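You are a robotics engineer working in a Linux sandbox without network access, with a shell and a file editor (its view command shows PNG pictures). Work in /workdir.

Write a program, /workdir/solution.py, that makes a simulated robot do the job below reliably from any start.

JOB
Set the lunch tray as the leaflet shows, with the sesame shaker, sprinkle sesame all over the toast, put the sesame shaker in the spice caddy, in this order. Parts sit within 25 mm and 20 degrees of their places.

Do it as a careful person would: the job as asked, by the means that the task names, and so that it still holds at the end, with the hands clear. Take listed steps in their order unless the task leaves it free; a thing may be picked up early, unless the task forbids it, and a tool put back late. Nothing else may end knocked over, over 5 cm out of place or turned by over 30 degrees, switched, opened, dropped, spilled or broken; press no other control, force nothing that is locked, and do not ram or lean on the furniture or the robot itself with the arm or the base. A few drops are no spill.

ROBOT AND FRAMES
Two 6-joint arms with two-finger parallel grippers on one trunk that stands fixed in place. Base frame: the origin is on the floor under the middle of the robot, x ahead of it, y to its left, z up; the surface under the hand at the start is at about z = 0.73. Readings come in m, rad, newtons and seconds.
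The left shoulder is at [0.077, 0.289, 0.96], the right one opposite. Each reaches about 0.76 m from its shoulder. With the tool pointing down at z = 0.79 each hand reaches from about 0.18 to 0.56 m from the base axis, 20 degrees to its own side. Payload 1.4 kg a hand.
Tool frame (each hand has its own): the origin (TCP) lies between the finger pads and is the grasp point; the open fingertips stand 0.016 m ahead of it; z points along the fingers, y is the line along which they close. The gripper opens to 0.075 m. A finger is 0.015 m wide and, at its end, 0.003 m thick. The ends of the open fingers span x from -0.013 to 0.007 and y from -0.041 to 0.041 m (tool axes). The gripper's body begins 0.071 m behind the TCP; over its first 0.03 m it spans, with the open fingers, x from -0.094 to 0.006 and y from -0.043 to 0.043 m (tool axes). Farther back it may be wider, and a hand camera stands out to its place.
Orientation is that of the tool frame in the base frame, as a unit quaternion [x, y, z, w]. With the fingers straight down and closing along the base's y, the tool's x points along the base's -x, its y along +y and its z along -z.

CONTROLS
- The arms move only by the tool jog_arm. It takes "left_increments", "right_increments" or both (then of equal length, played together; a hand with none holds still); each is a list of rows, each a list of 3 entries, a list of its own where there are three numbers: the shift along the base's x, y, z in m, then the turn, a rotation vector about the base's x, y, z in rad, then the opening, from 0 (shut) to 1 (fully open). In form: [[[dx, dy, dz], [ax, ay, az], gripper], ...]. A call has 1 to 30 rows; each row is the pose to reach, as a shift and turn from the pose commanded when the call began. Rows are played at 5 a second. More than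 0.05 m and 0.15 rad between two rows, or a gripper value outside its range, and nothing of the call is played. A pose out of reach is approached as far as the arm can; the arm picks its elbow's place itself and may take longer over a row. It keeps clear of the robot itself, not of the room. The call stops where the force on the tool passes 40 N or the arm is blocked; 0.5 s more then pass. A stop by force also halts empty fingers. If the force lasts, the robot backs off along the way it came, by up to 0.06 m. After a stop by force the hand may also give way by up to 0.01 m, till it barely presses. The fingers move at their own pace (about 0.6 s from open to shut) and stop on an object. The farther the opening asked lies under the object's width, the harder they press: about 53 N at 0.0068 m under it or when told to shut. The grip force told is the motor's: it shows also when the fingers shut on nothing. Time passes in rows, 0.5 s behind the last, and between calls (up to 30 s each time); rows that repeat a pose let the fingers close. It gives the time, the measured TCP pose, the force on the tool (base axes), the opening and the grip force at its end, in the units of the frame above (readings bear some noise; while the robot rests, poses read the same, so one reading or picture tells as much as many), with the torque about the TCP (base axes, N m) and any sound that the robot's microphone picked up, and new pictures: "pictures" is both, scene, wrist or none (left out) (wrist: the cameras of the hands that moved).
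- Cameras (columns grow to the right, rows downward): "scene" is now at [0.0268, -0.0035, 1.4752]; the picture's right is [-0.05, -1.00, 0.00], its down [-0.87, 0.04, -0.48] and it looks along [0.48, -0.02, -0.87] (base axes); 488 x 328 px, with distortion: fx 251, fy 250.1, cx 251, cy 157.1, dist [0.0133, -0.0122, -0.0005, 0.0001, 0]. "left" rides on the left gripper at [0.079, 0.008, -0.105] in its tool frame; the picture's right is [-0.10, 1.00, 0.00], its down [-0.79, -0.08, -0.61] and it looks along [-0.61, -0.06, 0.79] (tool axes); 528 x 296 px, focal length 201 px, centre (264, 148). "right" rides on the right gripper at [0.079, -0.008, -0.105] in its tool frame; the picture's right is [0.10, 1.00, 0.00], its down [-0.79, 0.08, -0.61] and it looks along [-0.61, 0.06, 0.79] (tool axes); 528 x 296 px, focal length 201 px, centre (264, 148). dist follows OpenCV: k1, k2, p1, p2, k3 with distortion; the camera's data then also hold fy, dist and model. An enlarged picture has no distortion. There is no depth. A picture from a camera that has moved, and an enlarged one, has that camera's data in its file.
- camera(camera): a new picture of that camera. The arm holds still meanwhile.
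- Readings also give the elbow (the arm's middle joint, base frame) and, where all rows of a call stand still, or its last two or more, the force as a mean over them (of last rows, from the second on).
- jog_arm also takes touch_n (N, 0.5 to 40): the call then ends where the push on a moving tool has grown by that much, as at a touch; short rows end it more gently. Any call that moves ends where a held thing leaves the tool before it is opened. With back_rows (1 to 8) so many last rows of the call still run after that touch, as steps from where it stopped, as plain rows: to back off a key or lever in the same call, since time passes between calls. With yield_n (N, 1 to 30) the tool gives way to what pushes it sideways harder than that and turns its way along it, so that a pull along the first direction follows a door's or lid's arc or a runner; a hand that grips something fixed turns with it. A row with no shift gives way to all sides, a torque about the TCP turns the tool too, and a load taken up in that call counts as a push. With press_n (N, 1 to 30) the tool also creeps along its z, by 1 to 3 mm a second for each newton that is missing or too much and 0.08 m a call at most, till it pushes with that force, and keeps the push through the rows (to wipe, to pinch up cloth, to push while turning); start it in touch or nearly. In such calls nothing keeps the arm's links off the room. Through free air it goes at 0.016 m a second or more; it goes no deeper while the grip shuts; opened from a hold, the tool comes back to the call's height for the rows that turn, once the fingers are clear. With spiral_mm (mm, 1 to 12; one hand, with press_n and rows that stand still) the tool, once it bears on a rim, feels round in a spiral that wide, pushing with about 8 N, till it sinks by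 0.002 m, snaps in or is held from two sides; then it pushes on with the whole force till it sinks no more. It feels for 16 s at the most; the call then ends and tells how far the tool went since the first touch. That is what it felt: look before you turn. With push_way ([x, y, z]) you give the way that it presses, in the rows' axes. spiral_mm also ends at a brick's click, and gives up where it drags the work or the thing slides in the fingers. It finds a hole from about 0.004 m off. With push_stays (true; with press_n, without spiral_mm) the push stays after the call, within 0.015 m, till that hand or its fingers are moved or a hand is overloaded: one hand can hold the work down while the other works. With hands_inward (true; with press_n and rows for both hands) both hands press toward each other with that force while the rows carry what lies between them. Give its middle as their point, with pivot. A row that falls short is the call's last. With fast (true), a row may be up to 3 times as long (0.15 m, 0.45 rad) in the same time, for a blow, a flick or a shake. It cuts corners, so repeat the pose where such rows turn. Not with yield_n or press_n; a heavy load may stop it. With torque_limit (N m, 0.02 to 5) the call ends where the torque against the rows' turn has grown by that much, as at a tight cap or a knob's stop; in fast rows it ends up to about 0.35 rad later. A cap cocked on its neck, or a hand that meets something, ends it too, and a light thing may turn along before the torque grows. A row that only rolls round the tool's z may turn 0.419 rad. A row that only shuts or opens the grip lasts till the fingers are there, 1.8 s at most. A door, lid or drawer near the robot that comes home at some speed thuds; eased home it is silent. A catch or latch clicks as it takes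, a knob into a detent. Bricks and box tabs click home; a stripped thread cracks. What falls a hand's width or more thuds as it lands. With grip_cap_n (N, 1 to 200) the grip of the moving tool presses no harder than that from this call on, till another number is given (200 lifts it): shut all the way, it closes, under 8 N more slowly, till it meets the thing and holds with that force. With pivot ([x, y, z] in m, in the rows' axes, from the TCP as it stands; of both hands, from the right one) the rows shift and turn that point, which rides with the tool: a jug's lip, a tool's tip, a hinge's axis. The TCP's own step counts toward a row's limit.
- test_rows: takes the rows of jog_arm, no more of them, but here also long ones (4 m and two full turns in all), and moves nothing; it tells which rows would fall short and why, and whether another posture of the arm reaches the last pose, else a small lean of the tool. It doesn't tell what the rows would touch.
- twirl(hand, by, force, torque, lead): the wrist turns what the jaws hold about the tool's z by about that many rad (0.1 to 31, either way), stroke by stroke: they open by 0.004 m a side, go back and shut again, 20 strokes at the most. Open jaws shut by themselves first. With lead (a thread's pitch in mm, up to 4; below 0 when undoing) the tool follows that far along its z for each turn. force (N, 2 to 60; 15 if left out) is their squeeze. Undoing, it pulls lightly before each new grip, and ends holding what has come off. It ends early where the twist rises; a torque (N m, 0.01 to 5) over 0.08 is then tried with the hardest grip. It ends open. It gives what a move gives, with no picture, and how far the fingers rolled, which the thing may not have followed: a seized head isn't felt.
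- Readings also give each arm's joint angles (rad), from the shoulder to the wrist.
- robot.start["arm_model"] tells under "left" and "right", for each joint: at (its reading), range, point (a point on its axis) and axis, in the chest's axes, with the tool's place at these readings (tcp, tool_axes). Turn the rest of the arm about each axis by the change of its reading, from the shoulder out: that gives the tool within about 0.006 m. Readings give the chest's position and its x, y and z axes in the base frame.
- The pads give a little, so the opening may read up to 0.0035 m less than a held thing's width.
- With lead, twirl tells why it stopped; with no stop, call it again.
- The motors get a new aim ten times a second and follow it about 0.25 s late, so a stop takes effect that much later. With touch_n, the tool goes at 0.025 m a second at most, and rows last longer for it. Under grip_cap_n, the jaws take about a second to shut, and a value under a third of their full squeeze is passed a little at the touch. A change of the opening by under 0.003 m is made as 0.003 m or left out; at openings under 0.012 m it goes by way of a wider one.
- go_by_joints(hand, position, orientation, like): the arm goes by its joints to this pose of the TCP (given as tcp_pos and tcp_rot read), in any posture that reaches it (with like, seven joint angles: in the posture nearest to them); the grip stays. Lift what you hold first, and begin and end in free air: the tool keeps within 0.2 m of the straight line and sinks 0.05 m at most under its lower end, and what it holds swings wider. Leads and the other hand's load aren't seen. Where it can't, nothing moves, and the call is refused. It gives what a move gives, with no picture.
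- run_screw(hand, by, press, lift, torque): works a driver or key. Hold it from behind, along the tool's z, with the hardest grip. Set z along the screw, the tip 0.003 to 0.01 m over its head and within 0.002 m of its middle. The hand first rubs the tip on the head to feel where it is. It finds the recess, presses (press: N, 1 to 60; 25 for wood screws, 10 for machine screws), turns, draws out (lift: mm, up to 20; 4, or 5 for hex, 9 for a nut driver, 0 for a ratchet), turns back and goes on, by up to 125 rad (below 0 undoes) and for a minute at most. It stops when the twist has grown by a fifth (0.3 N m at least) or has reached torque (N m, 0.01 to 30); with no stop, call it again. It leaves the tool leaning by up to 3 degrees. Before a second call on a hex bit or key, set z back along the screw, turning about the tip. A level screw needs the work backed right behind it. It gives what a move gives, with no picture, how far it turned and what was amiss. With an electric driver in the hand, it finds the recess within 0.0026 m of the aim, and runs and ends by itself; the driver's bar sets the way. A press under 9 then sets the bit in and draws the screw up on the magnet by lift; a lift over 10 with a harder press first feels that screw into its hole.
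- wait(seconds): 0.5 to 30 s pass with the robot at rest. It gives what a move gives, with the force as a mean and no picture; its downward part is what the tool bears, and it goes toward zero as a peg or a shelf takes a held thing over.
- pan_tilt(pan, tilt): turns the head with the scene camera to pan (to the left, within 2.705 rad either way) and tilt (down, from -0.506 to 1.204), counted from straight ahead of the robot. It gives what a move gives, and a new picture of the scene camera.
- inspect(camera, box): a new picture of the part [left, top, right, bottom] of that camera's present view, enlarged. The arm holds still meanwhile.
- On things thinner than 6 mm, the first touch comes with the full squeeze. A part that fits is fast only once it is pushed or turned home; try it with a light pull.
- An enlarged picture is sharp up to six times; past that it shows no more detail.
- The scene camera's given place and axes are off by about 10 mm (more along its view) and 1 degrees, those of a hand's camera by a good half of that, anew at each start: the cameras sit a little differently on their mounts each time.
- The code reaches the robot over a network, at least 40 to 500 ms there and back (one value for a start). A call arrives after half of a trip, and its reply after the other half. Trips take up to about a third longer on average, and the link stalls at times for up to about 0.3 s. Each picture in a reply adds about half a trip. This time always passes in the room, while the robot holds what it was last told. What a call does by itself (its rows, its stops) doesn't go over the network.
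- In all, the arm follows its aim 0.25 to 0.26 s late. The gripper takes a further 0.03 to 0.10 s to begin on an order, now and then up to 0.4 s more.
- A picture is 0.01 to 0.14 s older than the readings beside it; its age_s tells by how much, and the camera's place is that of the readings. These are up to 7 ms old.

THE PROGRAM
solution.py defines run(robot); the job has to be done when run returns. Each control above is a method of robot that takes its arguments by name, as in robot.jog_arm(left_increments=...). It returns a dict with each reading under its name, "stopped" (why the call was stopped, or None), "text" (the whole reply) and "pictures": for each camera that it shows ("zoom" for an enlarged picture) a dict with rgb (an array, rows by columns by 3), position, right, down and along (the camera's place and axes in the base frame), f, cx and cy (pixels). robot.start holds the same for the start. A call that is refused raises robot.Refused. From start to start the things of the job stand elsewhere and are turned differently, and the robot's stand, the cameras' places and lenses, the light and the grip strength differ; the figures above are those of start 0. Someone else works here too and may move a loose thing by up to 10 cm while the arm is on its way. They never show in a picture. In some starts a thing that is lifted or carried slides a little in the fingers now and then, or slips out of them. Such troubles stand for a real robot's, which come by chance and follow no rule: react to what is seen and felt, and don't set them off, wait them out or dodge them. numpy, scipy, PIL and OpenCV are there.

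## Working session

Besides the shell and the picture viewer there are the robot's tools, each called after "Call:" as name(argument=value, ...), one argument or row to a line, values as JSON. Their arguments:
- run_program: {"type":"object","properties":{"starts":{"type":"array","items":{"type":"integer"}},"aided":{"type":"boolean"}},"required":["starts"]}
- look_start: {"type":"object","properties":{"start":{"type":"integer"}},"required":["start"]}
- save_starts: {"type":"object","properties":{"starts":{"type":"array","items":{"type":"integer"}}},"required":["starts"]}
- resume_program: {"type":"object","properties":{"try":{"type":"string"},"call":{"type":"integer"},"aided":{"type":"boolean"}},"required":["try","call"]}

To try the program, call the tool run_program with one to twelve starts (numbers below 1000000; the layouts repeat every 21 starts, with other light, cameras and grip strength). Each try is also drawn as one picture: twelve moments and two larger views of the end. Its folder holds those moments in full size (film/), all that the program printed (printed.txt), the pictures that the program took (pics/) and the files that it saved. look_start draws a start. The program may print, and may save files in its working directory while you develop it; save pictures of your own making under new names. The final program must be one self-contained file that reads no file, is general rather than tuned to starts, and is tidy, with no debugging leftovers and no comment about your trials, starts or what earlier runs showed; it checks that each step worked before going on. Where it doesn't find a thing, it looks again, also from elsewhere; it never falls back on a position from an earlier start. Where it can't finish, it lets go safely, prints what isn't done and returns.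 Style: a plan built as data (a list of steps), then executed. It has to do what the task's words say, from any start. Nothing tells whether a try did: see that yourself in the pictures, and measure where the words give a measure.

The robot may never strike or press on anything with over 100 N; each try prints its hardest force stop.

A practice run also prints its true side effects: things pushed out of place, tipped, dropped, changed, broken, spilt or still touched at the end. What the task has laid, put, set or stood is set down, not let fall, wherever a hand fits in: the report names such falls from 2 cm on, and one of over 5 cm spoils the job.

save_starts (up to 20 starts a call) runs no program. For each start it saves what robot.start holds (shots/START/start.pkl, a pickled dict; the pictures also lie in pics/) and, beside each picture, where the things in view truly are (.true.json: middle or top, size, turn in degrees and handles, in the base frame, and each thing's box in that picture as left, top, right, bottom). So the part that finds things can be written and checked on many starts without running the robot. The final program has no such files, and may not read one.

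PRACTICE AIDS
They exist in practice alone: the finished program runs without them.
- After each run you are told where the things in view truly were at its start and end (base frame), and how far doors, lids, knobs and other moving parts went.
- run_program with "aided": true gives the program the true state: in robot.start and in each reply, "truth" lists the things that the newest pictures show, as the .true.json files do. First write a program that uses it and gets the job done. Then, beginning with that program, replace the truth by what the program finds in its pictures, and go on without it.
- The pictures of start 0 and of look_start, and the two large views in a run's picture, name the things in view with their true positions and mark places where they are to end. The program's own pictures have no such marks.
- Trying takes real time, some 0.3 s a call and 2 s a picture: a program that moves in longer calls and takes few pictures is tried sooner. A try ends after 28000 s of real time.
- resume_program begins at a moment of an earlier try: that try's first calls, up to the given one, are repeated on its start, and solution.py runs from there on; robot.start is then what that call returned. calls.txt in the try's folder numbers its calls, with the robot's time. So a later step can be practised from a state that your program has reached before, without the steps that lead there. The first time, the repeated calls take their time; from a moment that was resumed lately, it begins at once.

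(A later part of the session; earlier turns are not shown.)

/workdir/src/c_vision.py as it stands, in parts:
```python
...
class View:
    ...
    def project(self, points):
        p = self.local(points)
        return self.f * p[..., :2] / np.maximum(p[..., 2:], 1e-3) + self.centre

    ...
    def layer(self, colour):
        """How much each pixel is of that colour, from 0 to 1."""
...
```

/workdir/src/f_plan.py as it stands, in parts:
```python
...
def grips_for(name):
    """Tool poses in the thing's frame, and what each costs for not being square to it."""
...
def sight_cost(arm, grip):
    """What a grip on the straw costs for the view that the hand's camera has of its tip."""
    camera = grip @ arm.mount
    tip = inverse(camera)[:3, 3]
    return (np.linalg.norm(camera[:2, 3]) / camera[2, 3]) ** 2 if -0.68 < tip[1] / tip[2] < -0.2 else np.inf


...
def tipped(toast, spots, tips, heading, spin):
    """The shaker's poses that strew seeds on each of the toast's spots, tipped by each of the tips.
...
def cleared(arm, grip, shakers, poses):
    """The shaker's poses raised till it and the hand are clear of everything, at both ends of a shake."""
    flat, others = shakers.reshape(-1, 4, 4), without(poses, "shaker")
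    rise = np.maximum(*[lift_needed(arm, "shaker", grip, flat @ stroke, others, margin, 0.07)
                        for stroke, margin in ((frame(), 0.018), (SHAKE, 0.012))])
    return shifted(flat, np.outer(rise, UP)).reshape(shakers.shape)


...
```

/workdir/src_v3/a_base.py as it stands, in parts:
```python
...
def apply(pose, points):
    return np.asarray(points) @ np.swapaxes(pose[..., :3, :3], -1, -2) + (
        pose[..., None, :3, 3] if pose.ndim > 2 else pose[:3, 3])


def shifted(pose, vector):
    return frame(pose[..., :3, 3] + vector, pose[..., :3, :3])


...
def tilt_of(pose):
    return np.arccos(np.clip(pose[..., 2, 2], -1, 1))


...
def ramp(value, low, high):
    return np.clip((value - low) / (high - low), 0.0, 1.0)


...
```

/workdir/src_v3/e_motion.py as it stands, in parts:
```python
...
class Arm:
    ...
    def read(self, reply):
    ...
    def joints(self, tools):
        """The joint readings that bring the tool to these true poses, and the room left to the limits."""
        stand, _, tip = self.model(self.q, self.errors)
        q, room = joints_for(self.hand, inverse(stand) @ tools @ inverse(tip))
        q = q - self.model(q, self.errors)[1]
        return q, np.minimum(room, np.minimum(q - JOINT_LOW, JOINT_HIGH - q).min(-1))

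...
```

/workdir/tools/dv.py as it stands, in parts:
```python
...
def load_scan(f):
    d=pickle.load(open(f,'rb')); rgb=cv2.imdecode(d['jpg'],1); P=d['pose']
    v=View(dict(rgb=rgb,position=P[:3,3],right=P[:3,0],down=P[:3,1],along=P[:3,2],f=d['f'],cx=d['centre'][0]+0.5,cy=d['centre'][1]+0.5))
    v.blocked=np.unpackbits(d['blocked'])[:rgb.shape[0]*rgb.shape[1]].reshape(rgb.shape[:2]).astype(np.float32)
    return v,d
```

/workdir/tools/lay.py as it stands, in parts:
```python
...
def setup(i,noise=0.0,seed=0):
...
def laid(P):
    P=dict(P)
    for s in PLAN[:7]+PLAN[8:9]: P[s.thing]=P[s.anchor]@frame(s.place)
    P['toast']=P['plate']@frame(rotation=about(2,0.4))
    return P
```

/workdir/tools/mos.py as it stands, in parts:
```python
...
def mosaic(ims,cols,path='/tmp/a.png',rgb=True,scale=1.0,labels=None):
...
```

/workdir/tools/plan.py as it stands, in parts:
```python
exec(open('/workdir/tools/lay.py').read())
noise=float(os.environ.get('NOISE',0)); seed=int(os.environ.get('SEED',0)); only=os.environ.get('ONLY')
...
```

```bash
cd /workdir; cat > /tmp/pour2.py <<'E'
exec(open('/workdir/tools/lay.py').read())
def probe(arm,grip,poses,tip,shake=True):
    ways = np.array(list(product(np.arange(36) * np.pi / 18, repeat=2)))
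    spots = np.tile(TOAST_SPOTS[:4], (2, 1))
    shakers = tipped(poses["toast"], spots, np.repeat([tip, DRY_TIP], 4), ways[:, :1], ways[:, 1:])
    q, room = arm.joints(shifted(shakers, 0.07 * UP) @ grip)
    able = (room.min(1) > -0.05) & (np.ptp(q, axis=1).max(1) < 1.3)
    if not able.any(): return None
    shakers = cleared(arm, grip, shakers[able], poses)
    qq,room = arm.joints((np.hstack([shakers, shakers[:, :4] @ SHAKE]) if shake else shakers) @ grip); 
    fall = apply(shakers[:, :4], [MOUTH])[..., 0, 2] - apply(poses["toast"], spots[:4])[:, 2]
    return ways[able],room,fall,qq
for i in map(int,sys.argv[1:]):
    P,arms=setup(i,1.0,i); P=laid(P); 
    if i==5:
        for k in ['tray','toast']+[x.thing for x in PLAN[:7]+PLAN[8:9]]: P[k]=shifted(P[k],[0.04,0,0])
    grips,costs=grips_for('shaker')
    print('layout',i,'toast',P['toast'][:2,3].round(2),'shaker',P['shaker'][:2,3].round(2),'caddy',P['caddy'][:2,3].round(2))
    for arm in arms:
      for g in grips:
        t=180-np.degrees(tilt_of(g))
        if t<45 or g[2,0]<0 and False: continue
        s=''
        for tip in (128,133,138):
            o=probe(arm,g,P,np.radians(tip))
            if o is None: s+=' | --'; continue
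            w,room,fall,qq=o; ok=room.min(1)>SPARE
            if not ok.any():
                k=np.argmax(room.min(1)); kk=np.argmin(room[k]); s+=' | room %.2f at %d q%s'%(room[k].min(),kk,qq[k,kk].round(1)); continue
            k=np.argmin(np.where(ok,fall.max(1),9)); s+=' | fall %.0f/%.0f room %.2f way %s n%d'%(fall[k].mean()*1000,fall[k].max()*1000,room[k].min(),np.degrees(w[k]).round(),ok.sum())
        if 'fall' in s: print('  ',arm.hand[0],'tilt %.0f xz %.1f'%(t,g[2,0]),s)
E
python3 /tmp/pour2.py 0 5 7 2>&1 | cut -c1-220
```

```text
layout 0 toast [0.37 0.06] shaker [0.61 0.26] caddy [0.59 0.39]
   l tilt 47 xz 0.7  | fall 91/92 room 0.13 way [160. 160.] n45 | -- | --
   l tilt 47 xz 0.7  | fall 91/92 room 0.13 way [160. 340.] n45 | -- | --
   l tilt 52 xz 0.8  | fall 80/80 room 0.41 way [ 90. 170.] n99 | fall 89/90 room 0.21 way [170. 170.] n38 | --
   l tilt 52 xz -0.8  | fall 87/87 room 0.11 way [230. 200.] n6 | room -0.05 at 9 q[ 0.5  0.8  2.  -0.3  0.2  2.1] | --
   l tilt 52 xz -0.8  | fall 87/87 room 0.11 way [230.  20.] n6 | room -0.05 at 9 q[ 0.5  0.8  2.  -0.3  0.2  2.1] | --
   l tilt 52 xz 0.8  | fall 80/80 room 0.41 way [ 90. 350.] n99 | fall 89/90 room 0.21 way [170. 350.] n38 | --
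   l tilt 56 xz 0.8  | fall 70/71 room 0.43 way [ 90. 170.] n122 | fall 80/81 room 0.36 way [170. 170.] n82 | fall 90/91 room 0.09 way [210. 180.] n6
   l tilt 56 xz -0.8  | fall 76/76 room 0.10 way [210. 170.] n12 | fall 91/91 room 0.08 way [240. 210.] n6 | room -0.07 at 1 q[ 1.1  1.2  1.3  1.6  3.  -0.8]
   l tilt 56 xz -0.8  | fall 76/76 room 0.10 way [210. 350.] n12 | fall 91/91 room 0.08 way [240.  30.] n6 | room -0.07 at 1 q[ 1.1  1.2  1.3  1.6  3.  -0.8]
   l tilt 56 xz 0.8  | fall 70/71 room 0.43 way [ 90. 350.] n122 | fall 80/81 room 0.36 way [170. 350.] n82 | fall 90/91 room 0.09 way [210.   0.] n6
   r tilt 47 xz 0.7  | fall 91/92 room 0.09 way [180. 200.] n90 | fall 100/101 room 0.16 way [200. 190.] n17 | --
   r tilt 47 xz 0.7  | fall 91/92 room 0.09 way [180.  20.] n90 | fall 100/101 room 0.16 way [200.  10.] n17 | --
   r tilt 52 xz 0.8  | fall 80/81 room 0.27 way [180. 190.] n121 | fall 89/90 room 0.37 way [190. 190.] n80 | fall 116/134 room 0.11 way [270. 190.] n3
   r tilt 52 xz -0.8  | fall 100/117 room 0.13 way [320. 200.] n2 | room -0.28 at 8 q[ 0.7  0.8  1.9 -0.5  0.2  2.3] | --
   r tilt 52 xz -0.8  | fall 100/117 room 0.13 way [320.  20.] n2 | room -0.28 at 8 q[ 0.7  0.8  1.9 -0.5  0.2  2.3] | --
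   r tilt 52 xz 0.8  | fall 80/81 room 0.27 way [180.  10.] n121 | fall 89/90 room 0.37 way [190.  10.] n80 | fall 116/134 room 0.11 way [270.  10.] n3
   r tilt 56 xz 0.8  | fall 71/71 room 0.24 way [170. 190.] n144 | fall 80/81 room 0.24 way [180. 190.] n106 | fall 89/90 room 0.12 way [230. 190.] n45
   r tilt 56 xz -0.8  | fall 91/110 room 0.21 way [320. 200.] n4 | fall 99/116 room 0.06 way [320. 200.] n1 | --
   r tilt 56 xz -0.8  | fall 91/110 room 0.21 way [320.  20.] n4 | fall 99/116 room 0.06 way [320.  20.] n1 | --
   r tilt 56 xz 0.8  | fall 71/71 room 0.24 way [170.  10.] n144 | fall 80/81 room 0.24 way [180.  10.] n106 | fall 89/90 room 0.12 way [230.  10.] n45
layout 5 toast [0.3  0.12] shaker [0.52 0.27] caddy [0.45 0.42]
   l tilt 52 xz 0.8  | fall 80/80 room 0.19 way [ 80. 170.] n29 | -- | --
   l tilt 52 xz -0.8  | fall 83/92 room 0.17 way [ 70. 180.] n4 | room 0.04 at 3 q[0.1 0.9 1.9 1.5 0.3 0.5] | --
   l tilt 52 xz -0.8  | fall 83/92 room 0.17 way [70.  0.] n4 | room 0.04 at 3 q[0.1 0.9 1.9 1.5 0.3 0.5] | --
   l tilt 52 xz 0.8  | fall 80/80 room 0.19 way [ 80. 350.] n29 | -- | --
   l tilt 56 xz 0.8  | fall 70/71 room 0.22 way [ 80. 170.] n49 | fall 80/81 room 0.18 way [ 80. 170.] n15 | --
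   l tilt 56 xz -0.8  | fall 81/82 room 0.10 way [ 60. 160.] n14 | fall 85/96 room 0.18 way [ 70. 180.] n2 | room -0.01 at 3 q[0.  0.9 1.9 1.6 0.3 0.4]
   l tilt 56 xz -0.8  | fall 81/82 room 0.10 way [ 60. 340.] n14 | fall 85/96 room 0.18 way [70.  0.] n2 | room -0.01 at 3 q[0.  0.9 1.9 1.6 0.3 0.4]
   l tilt 56 xz 0.8  | fall 70/71 room 0.22 way [ 80. 350.] n49 | fall 80/81 room 0.18 way [ 80. 350.] n15 | --
   r tilt 47 xz 0.7  | fall 91/92 room 0.29 way [230. 200.] n108 | fall 101/101 room 0.15 way [230. 190.] n42 | --
   r tilt 47 xz 0.7  | fall 91/92 room 0.29 way [230.  20.] n108 | fall 101/101 room 0.15 way [230.  10.] n42 | --
   r tilt 52 xz 0.8  | fall 94/96 room 0.10 way [330. 210.] n133 | fall 91/92 room 0.26 way [220. 170.] n98 | fall 100/101 room 0.11 way [220. 170.] n8
   r tilt 52 xz -0.8  | fall 97/117 room 0.07 way [330. 200.] n1 | -- | --
   r tilt 52 xz -0.8  | fall 97/117 room 0.07 way [330.  20.] n1 | -- | --
   r tilt 52 xz 0.8  | fall 94/96 room 0.10 way [330.  30.] n133 | fall 91/92 room 0.26 way [220. 350.] n98 | fall 100/101 room 0.11 way [220. 350.] n8
   r tilt 56 xz 0.8  | fall 86/86 room 0.16 way [330. 200.] n150 | fall 96/116 room 0.37 way [300. 190.] n124 | fall 97/98 room 0.08 way [210. 150.] n62
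   r tilt 56 xz -0.8  | fall 92/113 room 0.16 way [330. 200.] n3 | room 0.02 at 0 q[ 1.4  1.   1.   1.5  2.9 -0.9] | --
   r tilt 56 xz -0.8  | fall 92/113 room 0.16 way [330.  20.] n3 | room 0.02 at 0 q[ 1.4  1.   1.   1.5  2.9 -0.9] | --
   r tilt 56 xz 0.8  | fall 86/86 room 0.16 way [330.  20.] n150 | fall 96/116 room 0.37 way [300.  10.] n124 | fall 97/98 room 0.08 way [210. 330.] n62
layout 7 toast [0.34 0.07] shaker [0.52 0.28] caddy [0.47 0.4 ]
   l tilt 47 xz 0.7  | fall 91/92 room 0.14 way [170. 160.] n24 | -- | --
   l tilt 47 xz 0.7  | fall 91/92 room 0.14 way [170. 340.] n24 | -- | --
   l tilt 52 xz 0.8  | fall 80/81 room 0.36 way [180. 170.] n71 | fall 89/90 room 0.06 way [200. 170.] n13 | --
   l tilt 52 xz -0.8  | fall 87/100 room 0.08 way [ 60. 170.] n8 | room 0.01 at 3 q[0.2 1.1 1.6 1.5 0.3 0.3] | --
   l tilt 52 xz -0.8  | fall 87/100 room 0.08 way [ 60. 350.] n8 | room 0.01 at 3 q[0.2 1.1 1.6 1.5 0.3 0.3] | --
   l tilt 52 xz 0.8  | fall 80/81 room 0.36 way [180. 350.] n71 | fall 89/90 room 0.06 way [200. 350.] n13 | --
   l tilt 56 xz 0.8  | fall 70/71 room 0.15 way [210. 170.] n100 | fall 80/81 room 0.33 way [180. 170.] n53 | fall 94/108 room 0.10 way [ 70. 170.] n1
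   l tilt 56 xz -0.8  | fall 78/84 room 0.15 way [ 60. 170.] n14 | fall 88/102 room 0.06 way [ 60. 170.] n6 | room -0.03 at 3 q[0.2 1.1 1.6 1.6 0.3 0.3]
   l tilt 56 xz -0.8  | fall 78/84 room 0.15 way [ 60. 350.] n14 | fall 88/102 room 0.06 way [ 60. 350.] n6 | room -0.03 at 3 q[0.2 1.1 1.6 1.6 0.3 0.3]
   l tilt 56 xz 0.8  | fall 70/71 room 0.15 way [210. 350.] n100 | fall 80/81 room 0.33 way [180. 350.] n53 | fall 94/108 room 0.10 way [ 70. 350.] n1
   r tilt 47 xz 0.7  | fall 91/92 room 0.20 way [190. 200.] n98 | fall 101/101 room 0.18 way [210. 190.] n33 | --
   r tilt 47 xz 0.7  | fall 91/92 room 0.20 way [190.  20.] n98 | fall 101/101 room 0.18 way [210.  10.] n33 | --
   r tilt 52 xz 0.8  | fall 80/81 room 0.24 way [180. 190.] n134 | fall 89/90 room 0.17 way [180. 190.] n90 | fall 100/101 room 0.08 way [210. 170.] n7
   r tilt 52 xz -0.8  | fall 89/108 room 0.08 way [310. 180.] n3 | room -0.14 at 0 q[ 1.3  1.   1.   1.7  3.  -0.9] | --
   r tilt 52 xz -0.8  | fall 89/108 room 0.08 way [310.   0.] n3 | room -0.14 at 0 q[ 1.3  1.   1.   1.7  3.  -0.9] | --
   r tilt 52 xz 0.8  | fall 80/81 room 0.24 way [180.  10.] n134 | fall 89/90 room 0.17 way [180.  10.] n90 | fall 100/101 room 0.08 way [210. 350.] n7
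   r tilt 56 xz 0.8  | fall 70/71 room 0.30 way [180. 190.] n149 | fall 80/81 room 0.22 way [180. 190.] n118 | fall 90/91 room 0.22 way [220. 180.] n51
   r tilt 56 xz -0.8  | fall 82/100 room 0.17 way [310. 180.] n8 | room 0.04 at 10 q[ 1.1  0.9  1.7  0.   2.9 -2. ] | --
   r tilt 56 xz -0.8  | fall 82/100 room 0.17 way [310.   0.] n8 | room 0.04 at 10 q[ 1.1  0.9  1.7  0.   2.9 -2. ] | --
   r tilt 56 xz 0.8  | fall 70/71 room 0.30 way [180.  10.] n149 | fall 80/81 room 0.22 way [180.  10.] n118 | fall 90/91 room 0.22 way [220.   0.] n51
```

```bash
cd /workdir; cat tools/dv.py; cat tools/mos.py; ls runs/045_start8/s*.pkl runs/045_start5/s*.pkl runs/040_start1/s*.pkl runs/046*/ | tr '\n' ' '
```

```text
import sys,glob,pickle,time
sys.path[:0]=['/workdir/tools']
from mos import mosaic
import os
for _f in sorted(glob.glob('/workdir/src/*.py')): exec(compile(open(_f).read(),_f,'exec'))
np.set_printoptions(precision=3,suppress=True,linewidth=170)
NAMES={'tray':'lunch tray','plate':'toast plate','bowl':'goulash bowl','salad':'sprout salad dish','milk':'small milk pack','mandarin':'mandarin','jelly':'grape jelly cup','spoon':'school spoon','straw':'drinking straw','shaker':'sesame shaker','caddy':'caddy'}
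def true_poses(T):
    P={}
    for k,n in NAMES.items():
        if n in T:
            t=T[n]; c=t.get('centre',t.get('top')); z=t['foot_top_z'][0] if 'foot_top_z' in t else 0.73
            P[k]=frame([c[0],c[1],z],about(2,np.radians(t['yaw'])))
    return P
def draw(view,poses,scale=1):
    im=np.clip(view.rgb,0,255).astype(np.uint8); im[view.blocked>0]//=2
    im=cv2.resize(im,None,fx=scale,fy=scale,interpolation=cv2.INTER_CUBIC)
    for name,col,pts,nrm in visible_edges(view,poses,list(poses)):
        for u in view.project(pts): cv2.circle(im,tuple(np.round(((u+0.5)*scale-0.5)*16).astype(int)),16,(0,255,255),-1,cv2.LINE_AA,4)
    return im
def tool_of(r,h): return frame(r[h+'_tcp_pos'],Rotation.from_quat(r[h+'_tcp_rot']).as_matrix())
def q_of(r,h): return np.delete(r[h+'_joint angles'],2)
def block_hand(v,mount,width):
    keep=v.pose; v.pose=mount
    for s in (-1,1):
        c=finger_corners(width,s)
        for k in range(3): v.block(c[4*k:4*k+8],3)
    v.block(BODY_CORNERS,3); v.pose=keep
def load_scan(f):
    d=pickle.load(open(f,'rb')); rgb=cv2.imdecode(d['jpg'],1); P=d['pose']
    v=View(dict(rgb=rgb,position=P[:3,3],right=P[:3,0],down=P[:3,1],along=P[:3,2],f=d['f'],cx=d['centre'][0]+0.5,cy=d['centre'][1]+0.5))
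    v.blocked=np.unpackbits(d['blocked'])[:rgb.shape[0]*rgb.shape[1]].reshape(rgb.shape[:2]).astype(np.float32)
    return v,d
import cv2,numpy as np,sys
def mosaic(ims,cols,path='/tmp/a.png',rgb=True,scale=1.0,labels=None):
    h=max(i.shape[0] for i in ims); w=max(i.shape[1] for i in ims)
    rows=(len(ims)+cols-1)//cols
    M=np.zeros((rows*h,cols*w,3),np.uint8)
    for k,i in enumerate(ims):
        if i.ndim==2: i=np.dstack([i]*3)
        i=np.ascontiguousarray(i[:,:,::-1] if rgb else i)
        if labels: cv2.putText(i,str(labels[k]),(4,16),0,0.55,(0,255,0),2)
        M[k//cols*h:k//cols*h+i.shape[0],k%cols*w:k%cols*w+i.shape[1]]=i
    if scale!=1: M=cv2.resize(M,None,fx=scale,fy=scale,interpolation=cv2.INTER_AREA if scale<1 else cv2.INTER_CUBIC)
    cv2.imwrite(path,M)
if __name__=='__main__':
    cols=int(sys.argv[1]); sc=float(sys.argv[2])
    mosaic([cv2.imread(f) for f in sys.argv[3:]],cols,rgb=False,scale=sc,labels=[f.split('/')[-1][:-4] for f in sys.argv[3:]])
runs/040_start1/s009.pkl runs/040_start1/s047.pkl runs/040_start1/s095.pkl runs/040_start1/s126.pkl runs/040_start1/s161.pkl runs/040_start1/s212.pkl runs/040_start1/s248.pkl runs/040_start1/s284.pkl runs/040_start1/s322.pkl runs/040_start1/s456.pkl runs/040_start1/s459.pkl runs/040_start1/s463.pkl runs/040_start1/s468.pkl runs/040_start1/s474.pkl runs/040_start1/s479.pkl runs/040_start1/s483.pkl runs/040_start1/s490.pkl runs/040_start1/s493.pkl runs/040_start1/s497.pkl runs/040_start1/s502.pkl runs/040_start1/s513.pkl runs/040_start1/s516.pkl runs/040_start1/s520.pkl runs/040_start1/s525.pkl runs/040_start1/s538.pkl runs/040_start1/s541.pkl runs/040_start1/s545.pkl runs/040_start1/s550.pkl runs/040_start1/s561.pkl runs/040_start1/s564.pkl runs/040_start1/s568.pkl runs/040_start1/s573.pkl runs/040_start1/s584.pkl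 runs/040_start1/s596.pkl runs/040_start1/s599.pkl runs/040_start1/s603.pkl runs/040_start1/s608.pkl runs/040_start1/s614.pkl runs/040_start1/s619.pkl runs/040_start1/s623.pkl runs/040_start1/s630.pkl runs/040_start1/s633.pkl runs/040_start1/s637.pkl runs/040_start1/s642.pkl runs/040_start1/s653.pkl runs/040_start1/s656.pkl runs/040_start1/s660.pkl runs/040_start1/s665.pkl runs/040_start1/s676.pkl runs/040_start1/s679.pkl runs/040_start1/s683.pkl runs/040_start1/s688.pkl runs/040_start1/s694.pkl runs/040_start1/s699.pkl runs/040_start1/s703.pkl runs/040_start1/s710.pkl runs/040_start1/s728.pkl runs/045_start5/s010.pkl runs/045_start5/s051.pkl runs/045_start5/s101.pkl runs/045_start5/s139.pkl runs/045_start5/s170.pkl runs/045_start5/s182.pkl runs/045_start5/s255.pkl runs/045_start5/s296.pkl runs/045_start5/s320.pkl runs/045_start5/s344.pkl runs/045_start5/s379.pkl runs/045_start5/s507.pkl runs/045_start5/s527.pkl runs/045_start5/s547.pkl runs/045_start5/s567.pkl runs/045_start5/s587.pkl runs/045_start5/s607.pkl runs/045_start5/s610.pkl runs/045_start5/s614.pkl runs/045_start5/s619.pkl runs/045_start5/s625.pkl runs/045_start5/s630.pkl runs/045_start5/s634.pkl runs/045_start5/s641.pkl runs/045_start5/s644.pkl runs/045_start5/s648.pkl runs/045_start5/s653.pkl runs/045_start5/s659.pkl runs/045_start5/s664.pkl runs/045_start5/s668.pkl runs/045_start5/s675.pkl runs/045_start5/s678.pkl runs/045_start5/s682.pkl runs/045_start5/s687.pkl runs/045_start5/s693.pkl runs/045_start5/s698.pkl runs/045_start5/s702.pkl runs/045_start5/s709.pkl runs/045_start5/s712.pkl runs/045_start5/s716.pkl runs/045_start5/s721.pkl runs/045_start5/s727.pkl runs/045_start5/s732.pkl runs/045_start5/s736.pkl runs/045_start5/s743.pkl runs/045_start5/s746.pkl runs/045_start5/s750.pkl runs/045_start5/s755.pkl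 runs/045_start5/s761.pkl runs/045_start5/s766.pkl runs/045_start5/s770.pkl runs/045_start5/s777.pkl runs/045_start5/s780.pkl runs/045_start5/s784.pkl runs/045_start5/s789.pkl runs/045_start5/s795.pkl runs/045_start5/s800.pkl runs/045_start5/s804.pkl runs/045_start5/s811.pkl runs/045_start8/s010.pkl runs/045_start8/s057.pkl runs/045_start8/s102.pkl runs/045_start8/s125.pkl runs/045_start8/s155.pkl runs/045_start8/s185.pkl runs/045_start8/s247.pkl runs/045_start8/s260.pkl runs/045_start8/s301.pkl runs/045_start8/s331.pkl runs/045_start8/s363.pkl runs/045_start8/s408.pkl runs/045_start8/s419.pkl runs/045_start8/s428.pkl runs/045_start8/s437.pkl runs/045_start8/s448.pkl runs/045_start8/s457.pkl runs/045_start8/s466.pkl runs/045_start8/s475.pkl runs/045_start8/s484.pkl runs/045_start8/s495.pkl runs/045_start8/s506.pkl runs/045_start8/s515.pkl  runs/046_start1/: calls.txt film film.png pics printed.txt solution.py 
```

```bash
cd /workdir; grep -nE "shaker|dose|seeds|TROUBLE" runs/045_start5/log.txt | cut -c1-250 | sed -n '1,60p' | awk '{ $2=""; print }' | sed -E 's/(tra|pla|bow|mil|jel|man|sal|spo|cad) [0-9.]+\/[0-9]+ //g' | cut -c1-200
```

```text
64:[173]  the straw isn't where it was
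76:[225]  the straw isn't in the fingers
77:[225]  no clear way for the hand
78:[225]  no clear way for the hand
79:[225]  no clear way for the hand
80:[225]  no clear way for the hand
81:[225]  no clear way for the hand
82:[225]  no clear way for the hand
83:[225]  no clear way for the hand
84:[225]  no clear way for the hand
85:[225]  no clear way for the hand
143:[336]  the spoon slipped out of the fingers
160:[379]  shaker left tilt 56 at [-2.2 0. 52.3] cock [0.0, 0.0, 0.0] cost 4.2 cpu 34
161:[381]  l shaker d [ 2 0 3 1 -8 -1] sha 0.62/16 | shaker pos [532.6 270.6 729.8] tilt 0.0 TRUE [0.518, 0.268, 0.773] z0 0.73 tilt 0 yaw -99.0
162:[383]  l shaker d [ 1 1 2 0 -4 1] sha 0.81/16 | shaker pos [531.4 270. 729.8] tilt 0.0 TRUE [0.518, 0.268, 0.773] z0 0.73 tilt 0 yaw -99.0
164:[390]  l None d [ 1 -1 0 -3 -1 0] sha 0.44/18 | shaker pos [532.8 268.4 739.1] tilt 0.3 TRUE [0.517, 0.268, 0.783] z0 0.74 tilt 1 yaw -99.0
166:[393]  [0 0 0 0 0 0 0 0 0] n 85 on 2
168:[396]  l plate d [ 0 1 1 1 -3 0] sha 0.44/18 | shaker pos [378.7 157.6 769.8] tilt 0.4 TRUE [0.364, 0.156, 0.815] z0 0.772 tilt 0 yaw -98.0
169:[408]  spots [0 1 2 3] tips [118. 119.3 120.6 121.9] way [70. 0.] mouth [59. 72. 80. 63.]
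171:[411]  [0 1 0 0 0 0 0 0 1] n 84 on 9
173:[414]  l plate d [ 0 0 1 0 -2 0] sha 0.44/18 | shaker pos [382.5 158.3 770.3] tilt 0.5 TRUE [0.368, 0.157, 0.816] z0 0.772 tilt 0 yaw -100.0
174:[426]  spots [0 2 3 4] tips [123.2 124.5 125.8 127.1] way [70. 0.] mouth [64. 84. 67. 69.]
176:[429]  [ 2 1 1 34 44 3 0 11 18] n 264 on 170
178:[432]  l plate d [ 0 0 1 -2 -2 0] sha 0.44/18 | shaker pos [378.5 157.7 769.3] tilt 0.5 TRUE [0.364, 0.156, 0.814] z0 0.771 tilt 0 yaw -99.0
179:[444]  spots [0 1 2 6] tips [128.4 129.6 130.9 132. ] way [70. 0.] mouth [ 70. 86. 90. 100.]
181:[447]  [ 5 8 13 36 44 7 16 18 26] n 383 on 261
183:[450]  l plate d [ 0 0 1 -1 -2 -1] sha 0.56/18 | shaker pos [382.3 158.4 767.4] tilt 0.3 TRUE [0.37, 0.156, 0.813] z0 0.766 tilt 10 yaw -101.0
184:[462]  spots [0 1 2 5] tips [132. 132. 132. 132.] way [70. 0.] mouth [73. 89. 91. 78.]
186:[465]  [ 5 7 14 37 46 7 16 20 24] n 390 on 263
188:[468]  l plate d [0 0 0 1 1 0] sha 0.44/18 | shaker pos [380.6 155.4 765.7] tilt 0.3 TRUE [0.369, 0.154, 0.809] z0 0.763 tilt 9 yaw -100.0
189:[480]  spots [0 1 2 5] tips [132. 132. 132. 132.] way [70. 0.] mouth [73. 89. 91. 80.]
191:[483]  [ 5 6 13 35 48 7 17 18 23] n 387 on 260
193:[486]  l plate d [ 0 0 0 0 -1 0] sha 0.53/17 | shaker pos [381.9 156.3 765.3] tilt 0.1 TRUE [0.371, 0.155, 0.809] z0 0.763 tilt 11 yaw -101.0
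194:[498]  spots [0 1 2 5] tips [132. 132. 132. 132.] way [70. 0.] mouth [74. 90. 92. 83.]
198:[501]  [ 5 6 13 35 45 7 17 20 21] n 380 on 257
202:[510]  [ 5 6 14 34 49 8 17 20 24] n 387 on 262
204:[513]  l plate d [ 0 0 1 4 -5 -1] sha 0.88/17 | shaker pos [382.3 120.3 767.5] tilt 0.7 TRUE [0.37, 0.116, 0.812] z0 0.764 tilt 14 yaw -111.0
206:[517]  the left arm was stopped: out of reach
211:[530]  [ 6 9 10 42 56 9 15 17 23] n 387 on 272
213:[533]  l plate d [ 1 0 1 2 -5 0] sha 1.00/17 | shaker pos [382.6 119.2 768.9] tilt 1.2 TRUE [0.37, 0.114, 0.813] z0 0.765 tilt 13 yaw -111.0
215:[537]  the left arm was stopped: out of reach
220:[550]  [ 7 8 10 43 56 7 15 14 20] n 380 on 262
222:[553]  l plate d [ 0 1 1 4 -3 0] sha 1.00/17 | shaker pos [384.1 117.4 767.8] tilt 0.4 TRUE [0.37, 0.114, 0.812] z0 0.764 tilt 13 yaw -111.0
224:[557]  the left arm was stopped: out of reach
229:[570]  [ 4 7 15 37 47 7 17 21 24] n 385 on 261
231:[573]  l plate d [ 0 1 1 3 -3 1] sha 1.00/17 | shaker pos [380.8 118.9 767.2] tilt 0.3 TRUE [0.365, 0.115, 0.811] z0 0.764 tilt 9 yaw -111.0
233:[577]  the left arm was stopped: out of reach
238:[590]  [ 6 9 10 41 55 9 16 17 21] n 381 on 266
240:[593]  l plate d [ 1 0 1 2 -4 0] sha 1.00/17 | shaker pos [382.6 116.7 768.1] tilt 0.5 TRUE [0.366, 0.113, 0.811] z0 0.765 tilt 9 yaw -111.0
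242:[597]  the left arm was stopped: out of reach
244:[599]  the shaker slipped out of the fingers
246:[607]  missing {'straw', 'shaker'} tra0.74 lea0.99 pla0.86 toa0.60 bow0.69 mil0.76 jel0.80 man0.99 sal0.89 spo0.99 str0.13 sha0.18 cad0.76
248:[610]  missing {'straw', 'shaker'} sha0.09
250:[614]  missing {'straw', 'shaker'} sha0.03
252:[619]  missing {'straw', 'shaker'} sha0.02
254:[625]  missing {'straw', 'shaker'} sha0.03
256:[630]  missing {'straw', 'shaker'} sha0.07
258:[634]  missing {'straw', 'shaker'} sha0.02
259:[635]  the shaker isn't found
261:[641]  missing {'straw', 'shaker'} tra0.74 lea0.99 pla0.85 toa0.60 bow0.69 mil0.77 jel0.80 man0.99 sal0.89 spo0.99 str0.13 sha0.18 cad0.76
```

```bash
cd /workdir; cat > /tmp/ly.py <<'E'
exec(open('/workdir/tools/dv.py').read())
ims=[]
for f in ['045_start8/s408','045_start5/s607','040_start1/s456','045_start5/s379','045_start5/s507','045_start5/s255']:
    v,d=load_scan(f'runs/{f}.pkl'); n='drinking straw' if '255' in f else 'sesame shaker'; t=d['truth'][n]; print(f,t,v.f,v.size)
    u=v.project(np.array(t['centre'])); im=cv2.getRectSubPix(np.clip(v.rgb,0,255).astype(np.uint8),(200,170),tuple(u))
    ims.append(cv2.resize(im,None,fx=2.5,fy=2.5,interpolation=cv2.INTER_CUBIC))
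mosaic(ims,3)
E
python3 /tmp/ly.py
```

```text
045_start8/s408 {'name': 'sesame shaker', 'centre': [0.342, 0.4, 0.751], 'size': [0.042, 0.042, 0.086], 'yaw': 57.0, 'tilt': 90, 'foot_top_z': [0.722, 0.781]} 583.3 [1417  651]
045_start5/s607 {'name': 'sesame shaker', 'centre': [0.344, -0.003, 0.759], 'size': [0.042, 0.042, 0.086], 'yaw': 68.0, 'tilt': 111, 'foot_top_z': [0.716, 0.802]} 570.0 [1420  652]
040_start1/s456 {'name': 'sesame shaker', 'centre': [0.389, 0.157, 0.774], 'size': [0.042, 0.042, 0.086], 'yaw': 119.0, 'tilt': 64, 'foot_top_z': [0.73, 0.817]} 718.3 [1403  645]
045_start5/s379 {'name': 'sesame shaker', 'centre': [0.518, 0.268, 0.773], 'size': [0.042, 0.042, 0.086], 'yaw': -99.0, 'tilt': 0, 'foot_top_z': [0.73, 0.816]} 570.0 [1420  652]
045_start5/s507 {'name': 'sesame shaker', 'centre': [0.289, 0.429, 0.786], 'size': [0.042, 0.042, 0.086], 'yaw': -131.0, 'tilt': 14, 'foot_top_z': [0.739, 0.834]} 570.0 [1420  652]
045_start5/s255 {'name': 'drinking straw', 'centre': [0.476, -0.138, 0.733], 'size': [0.006, 0.006, 0.125], 'yaw': 35.0, 'tilt': 90, 'foot_top_z': [0.729, 0.737]} 570.0 [1420  652]
```

View /tmp/a.png

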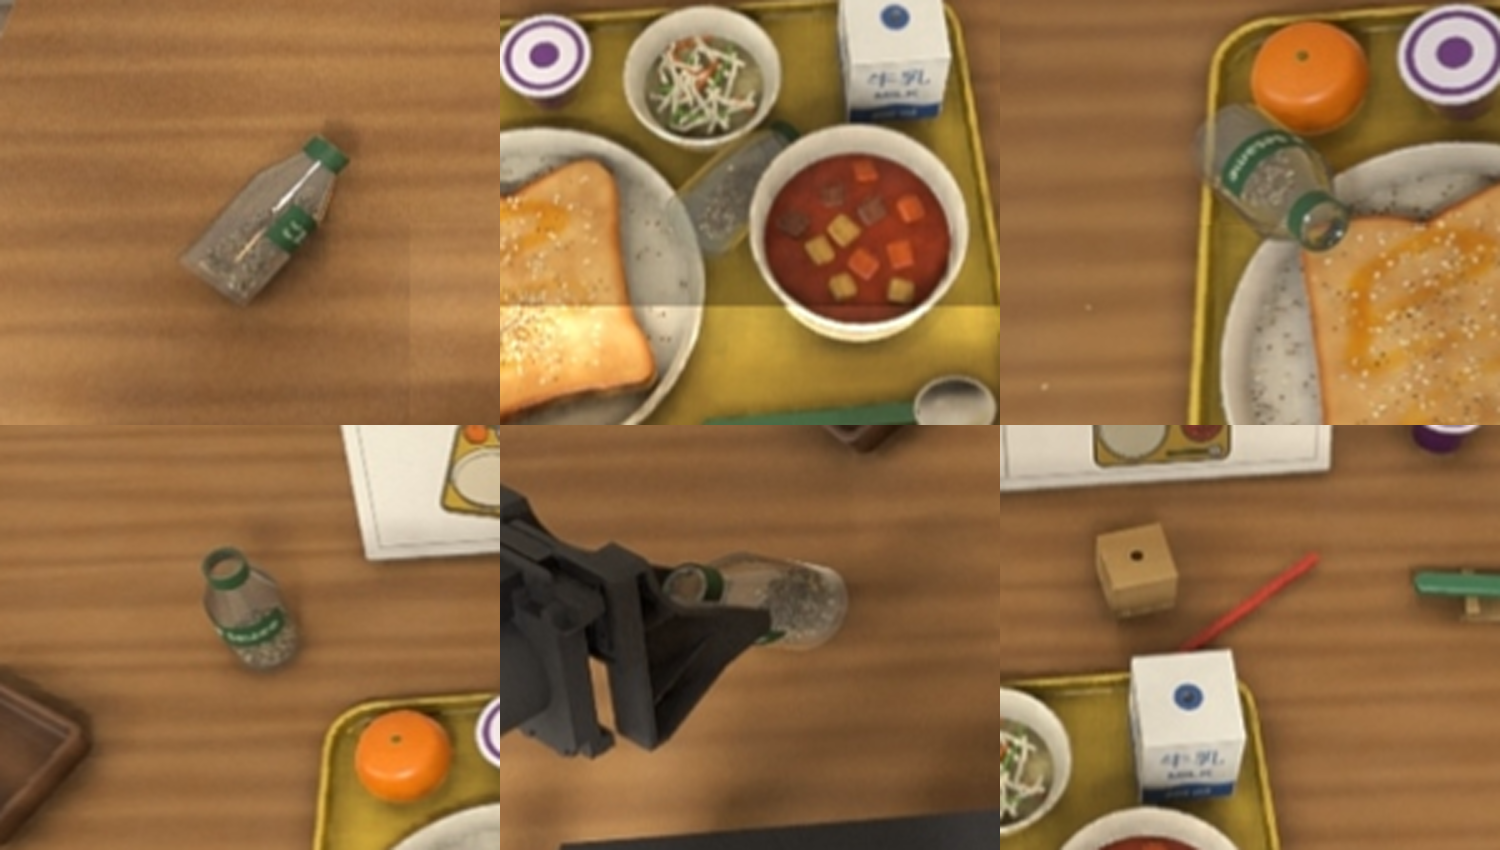

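```bash
cd /workdir; cat > /tmp/ly.py <<'E'
exec(open('/workdir/tools/dv.py').read())
ims=[];ims2=[];ims3=[]
for f in ['045_start8/s408','045_start5/s607','040_start1/s456','045_start5/s379']:
    v,d=load_scan(f'runs/{f}.pkl'); n='sesame shaker'; t=d['truth'][n]
    u=v.project(np.array(t['centre'])); im=cv2.getRectSubPix(np.clip(v.rgb,0,255).astype(np.uint8),(180,150),tuple(u))
    r,g,b=np.moveaxis(cv2.GaussianBlur(im.astype(np.float32),(0,0),0.6)+3,-1,0)
    m=b/r+1.2*(g/r-0.7)
    big=lambda x: cv2.resize(x,None,fx=2,fy=2,interpolation=cv2.INTER_CUBIC)
    ims.append(big(im)); ims2.append(big(cv2.applyColorMap(np.uint8(ramp(m,0.3,1.3)*255),cv2.COLORMAP_TURBO)[...,::-1].copy()))
    ims3.append(big(cv2.getRectSubPix(np.uint8(255*np.dstack([v.layer('moss'),v.layer('green'),v.layer('moss')])),(180,150),tuple(u))))
mosaic(ims+ims2+ims3,4)
r=type('R',(),{})(); r.start=pickle.load(open('shots/0/start.pkl','rb')); arm=Arm(r,'left')
g,c=grips_for('straw')
print([(int(round(np.sign(x[2,0])*(180-np.degrees(tilt_of(x))))),round(float(sight_cost(arm,x)),2)) for x in g[:30:2]])
E
python3 /tmp/ly.py
```

```text
[(0, 0.14), (12, 0.06), (-12, 0.26), (24, inf), (-24, 0.45), (33, inf), (-33, 0.66), (41, inf), (-41, inf), (47, inf), (-47, inf), (52, inf), (-52, inf), (56, inf), (-56, inf)]
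```

View /tmp/a.png

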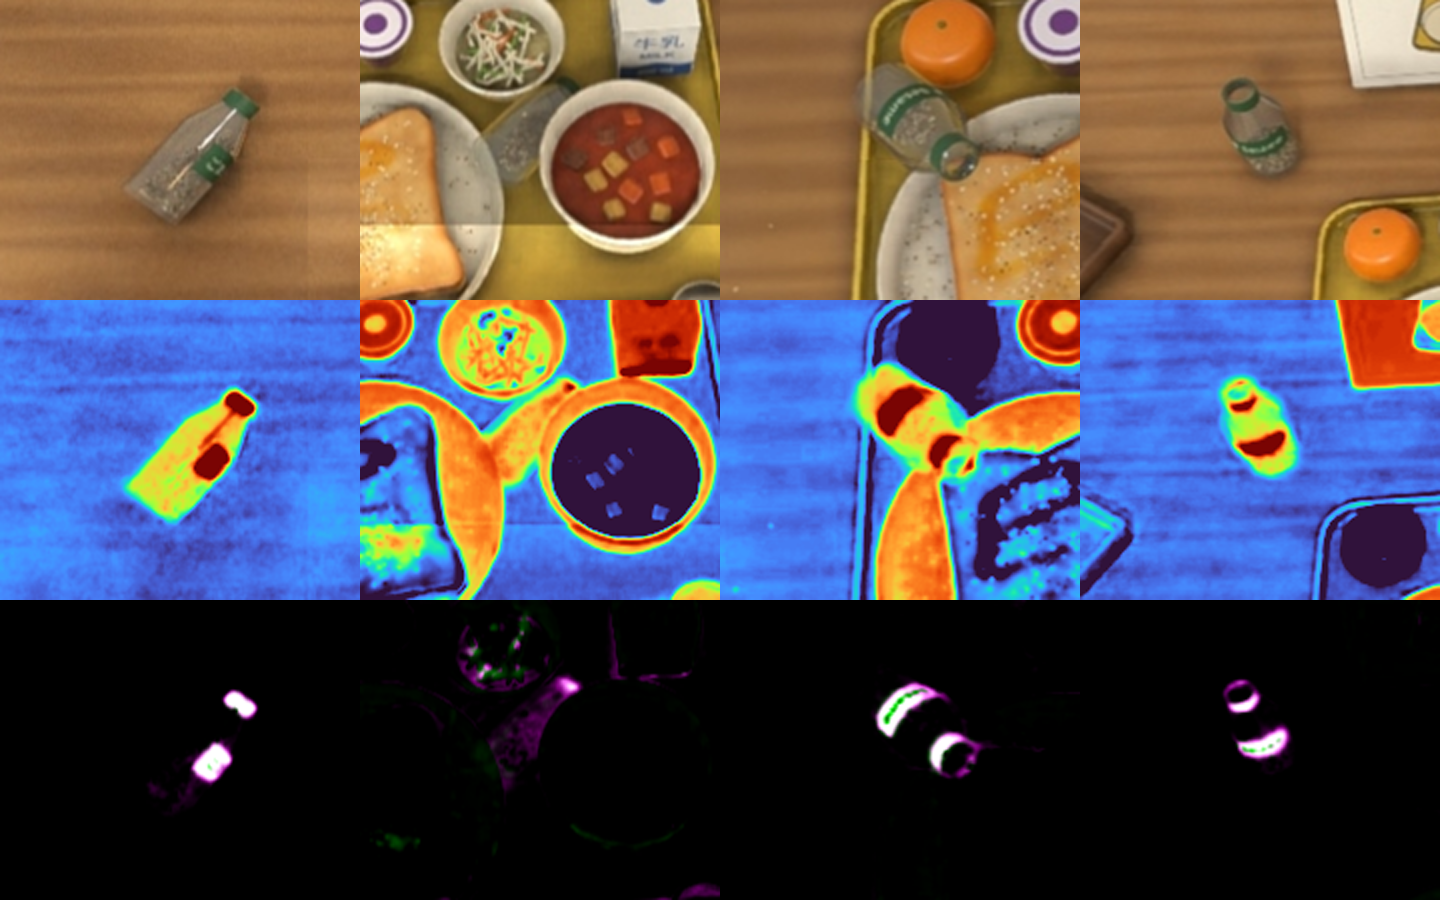

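```bash
cd /workdir; python3 - <<'E'
import sys; sys.path.insert(0,'tools')
from mos import *
ims=[];L=[]
for f in ['045_start5/v390','045_start5/v432','045_start5/v450','045_start5/v486','045_start5/v513','045_start5/v593']:
    im=cv2.imread(f'runs/{f}.jpg'); ims.append(cv2.resize(im[20:280,140:390],None,fx=2,fy=2,interpolation=cv2.INTER_CUBIC)); L.append(f)
mosaic(ims,3,rgb=False,labels=L)
E
python3 -c "import scipy; print(scipy.__version__)"
```

```text
1.16.1
```

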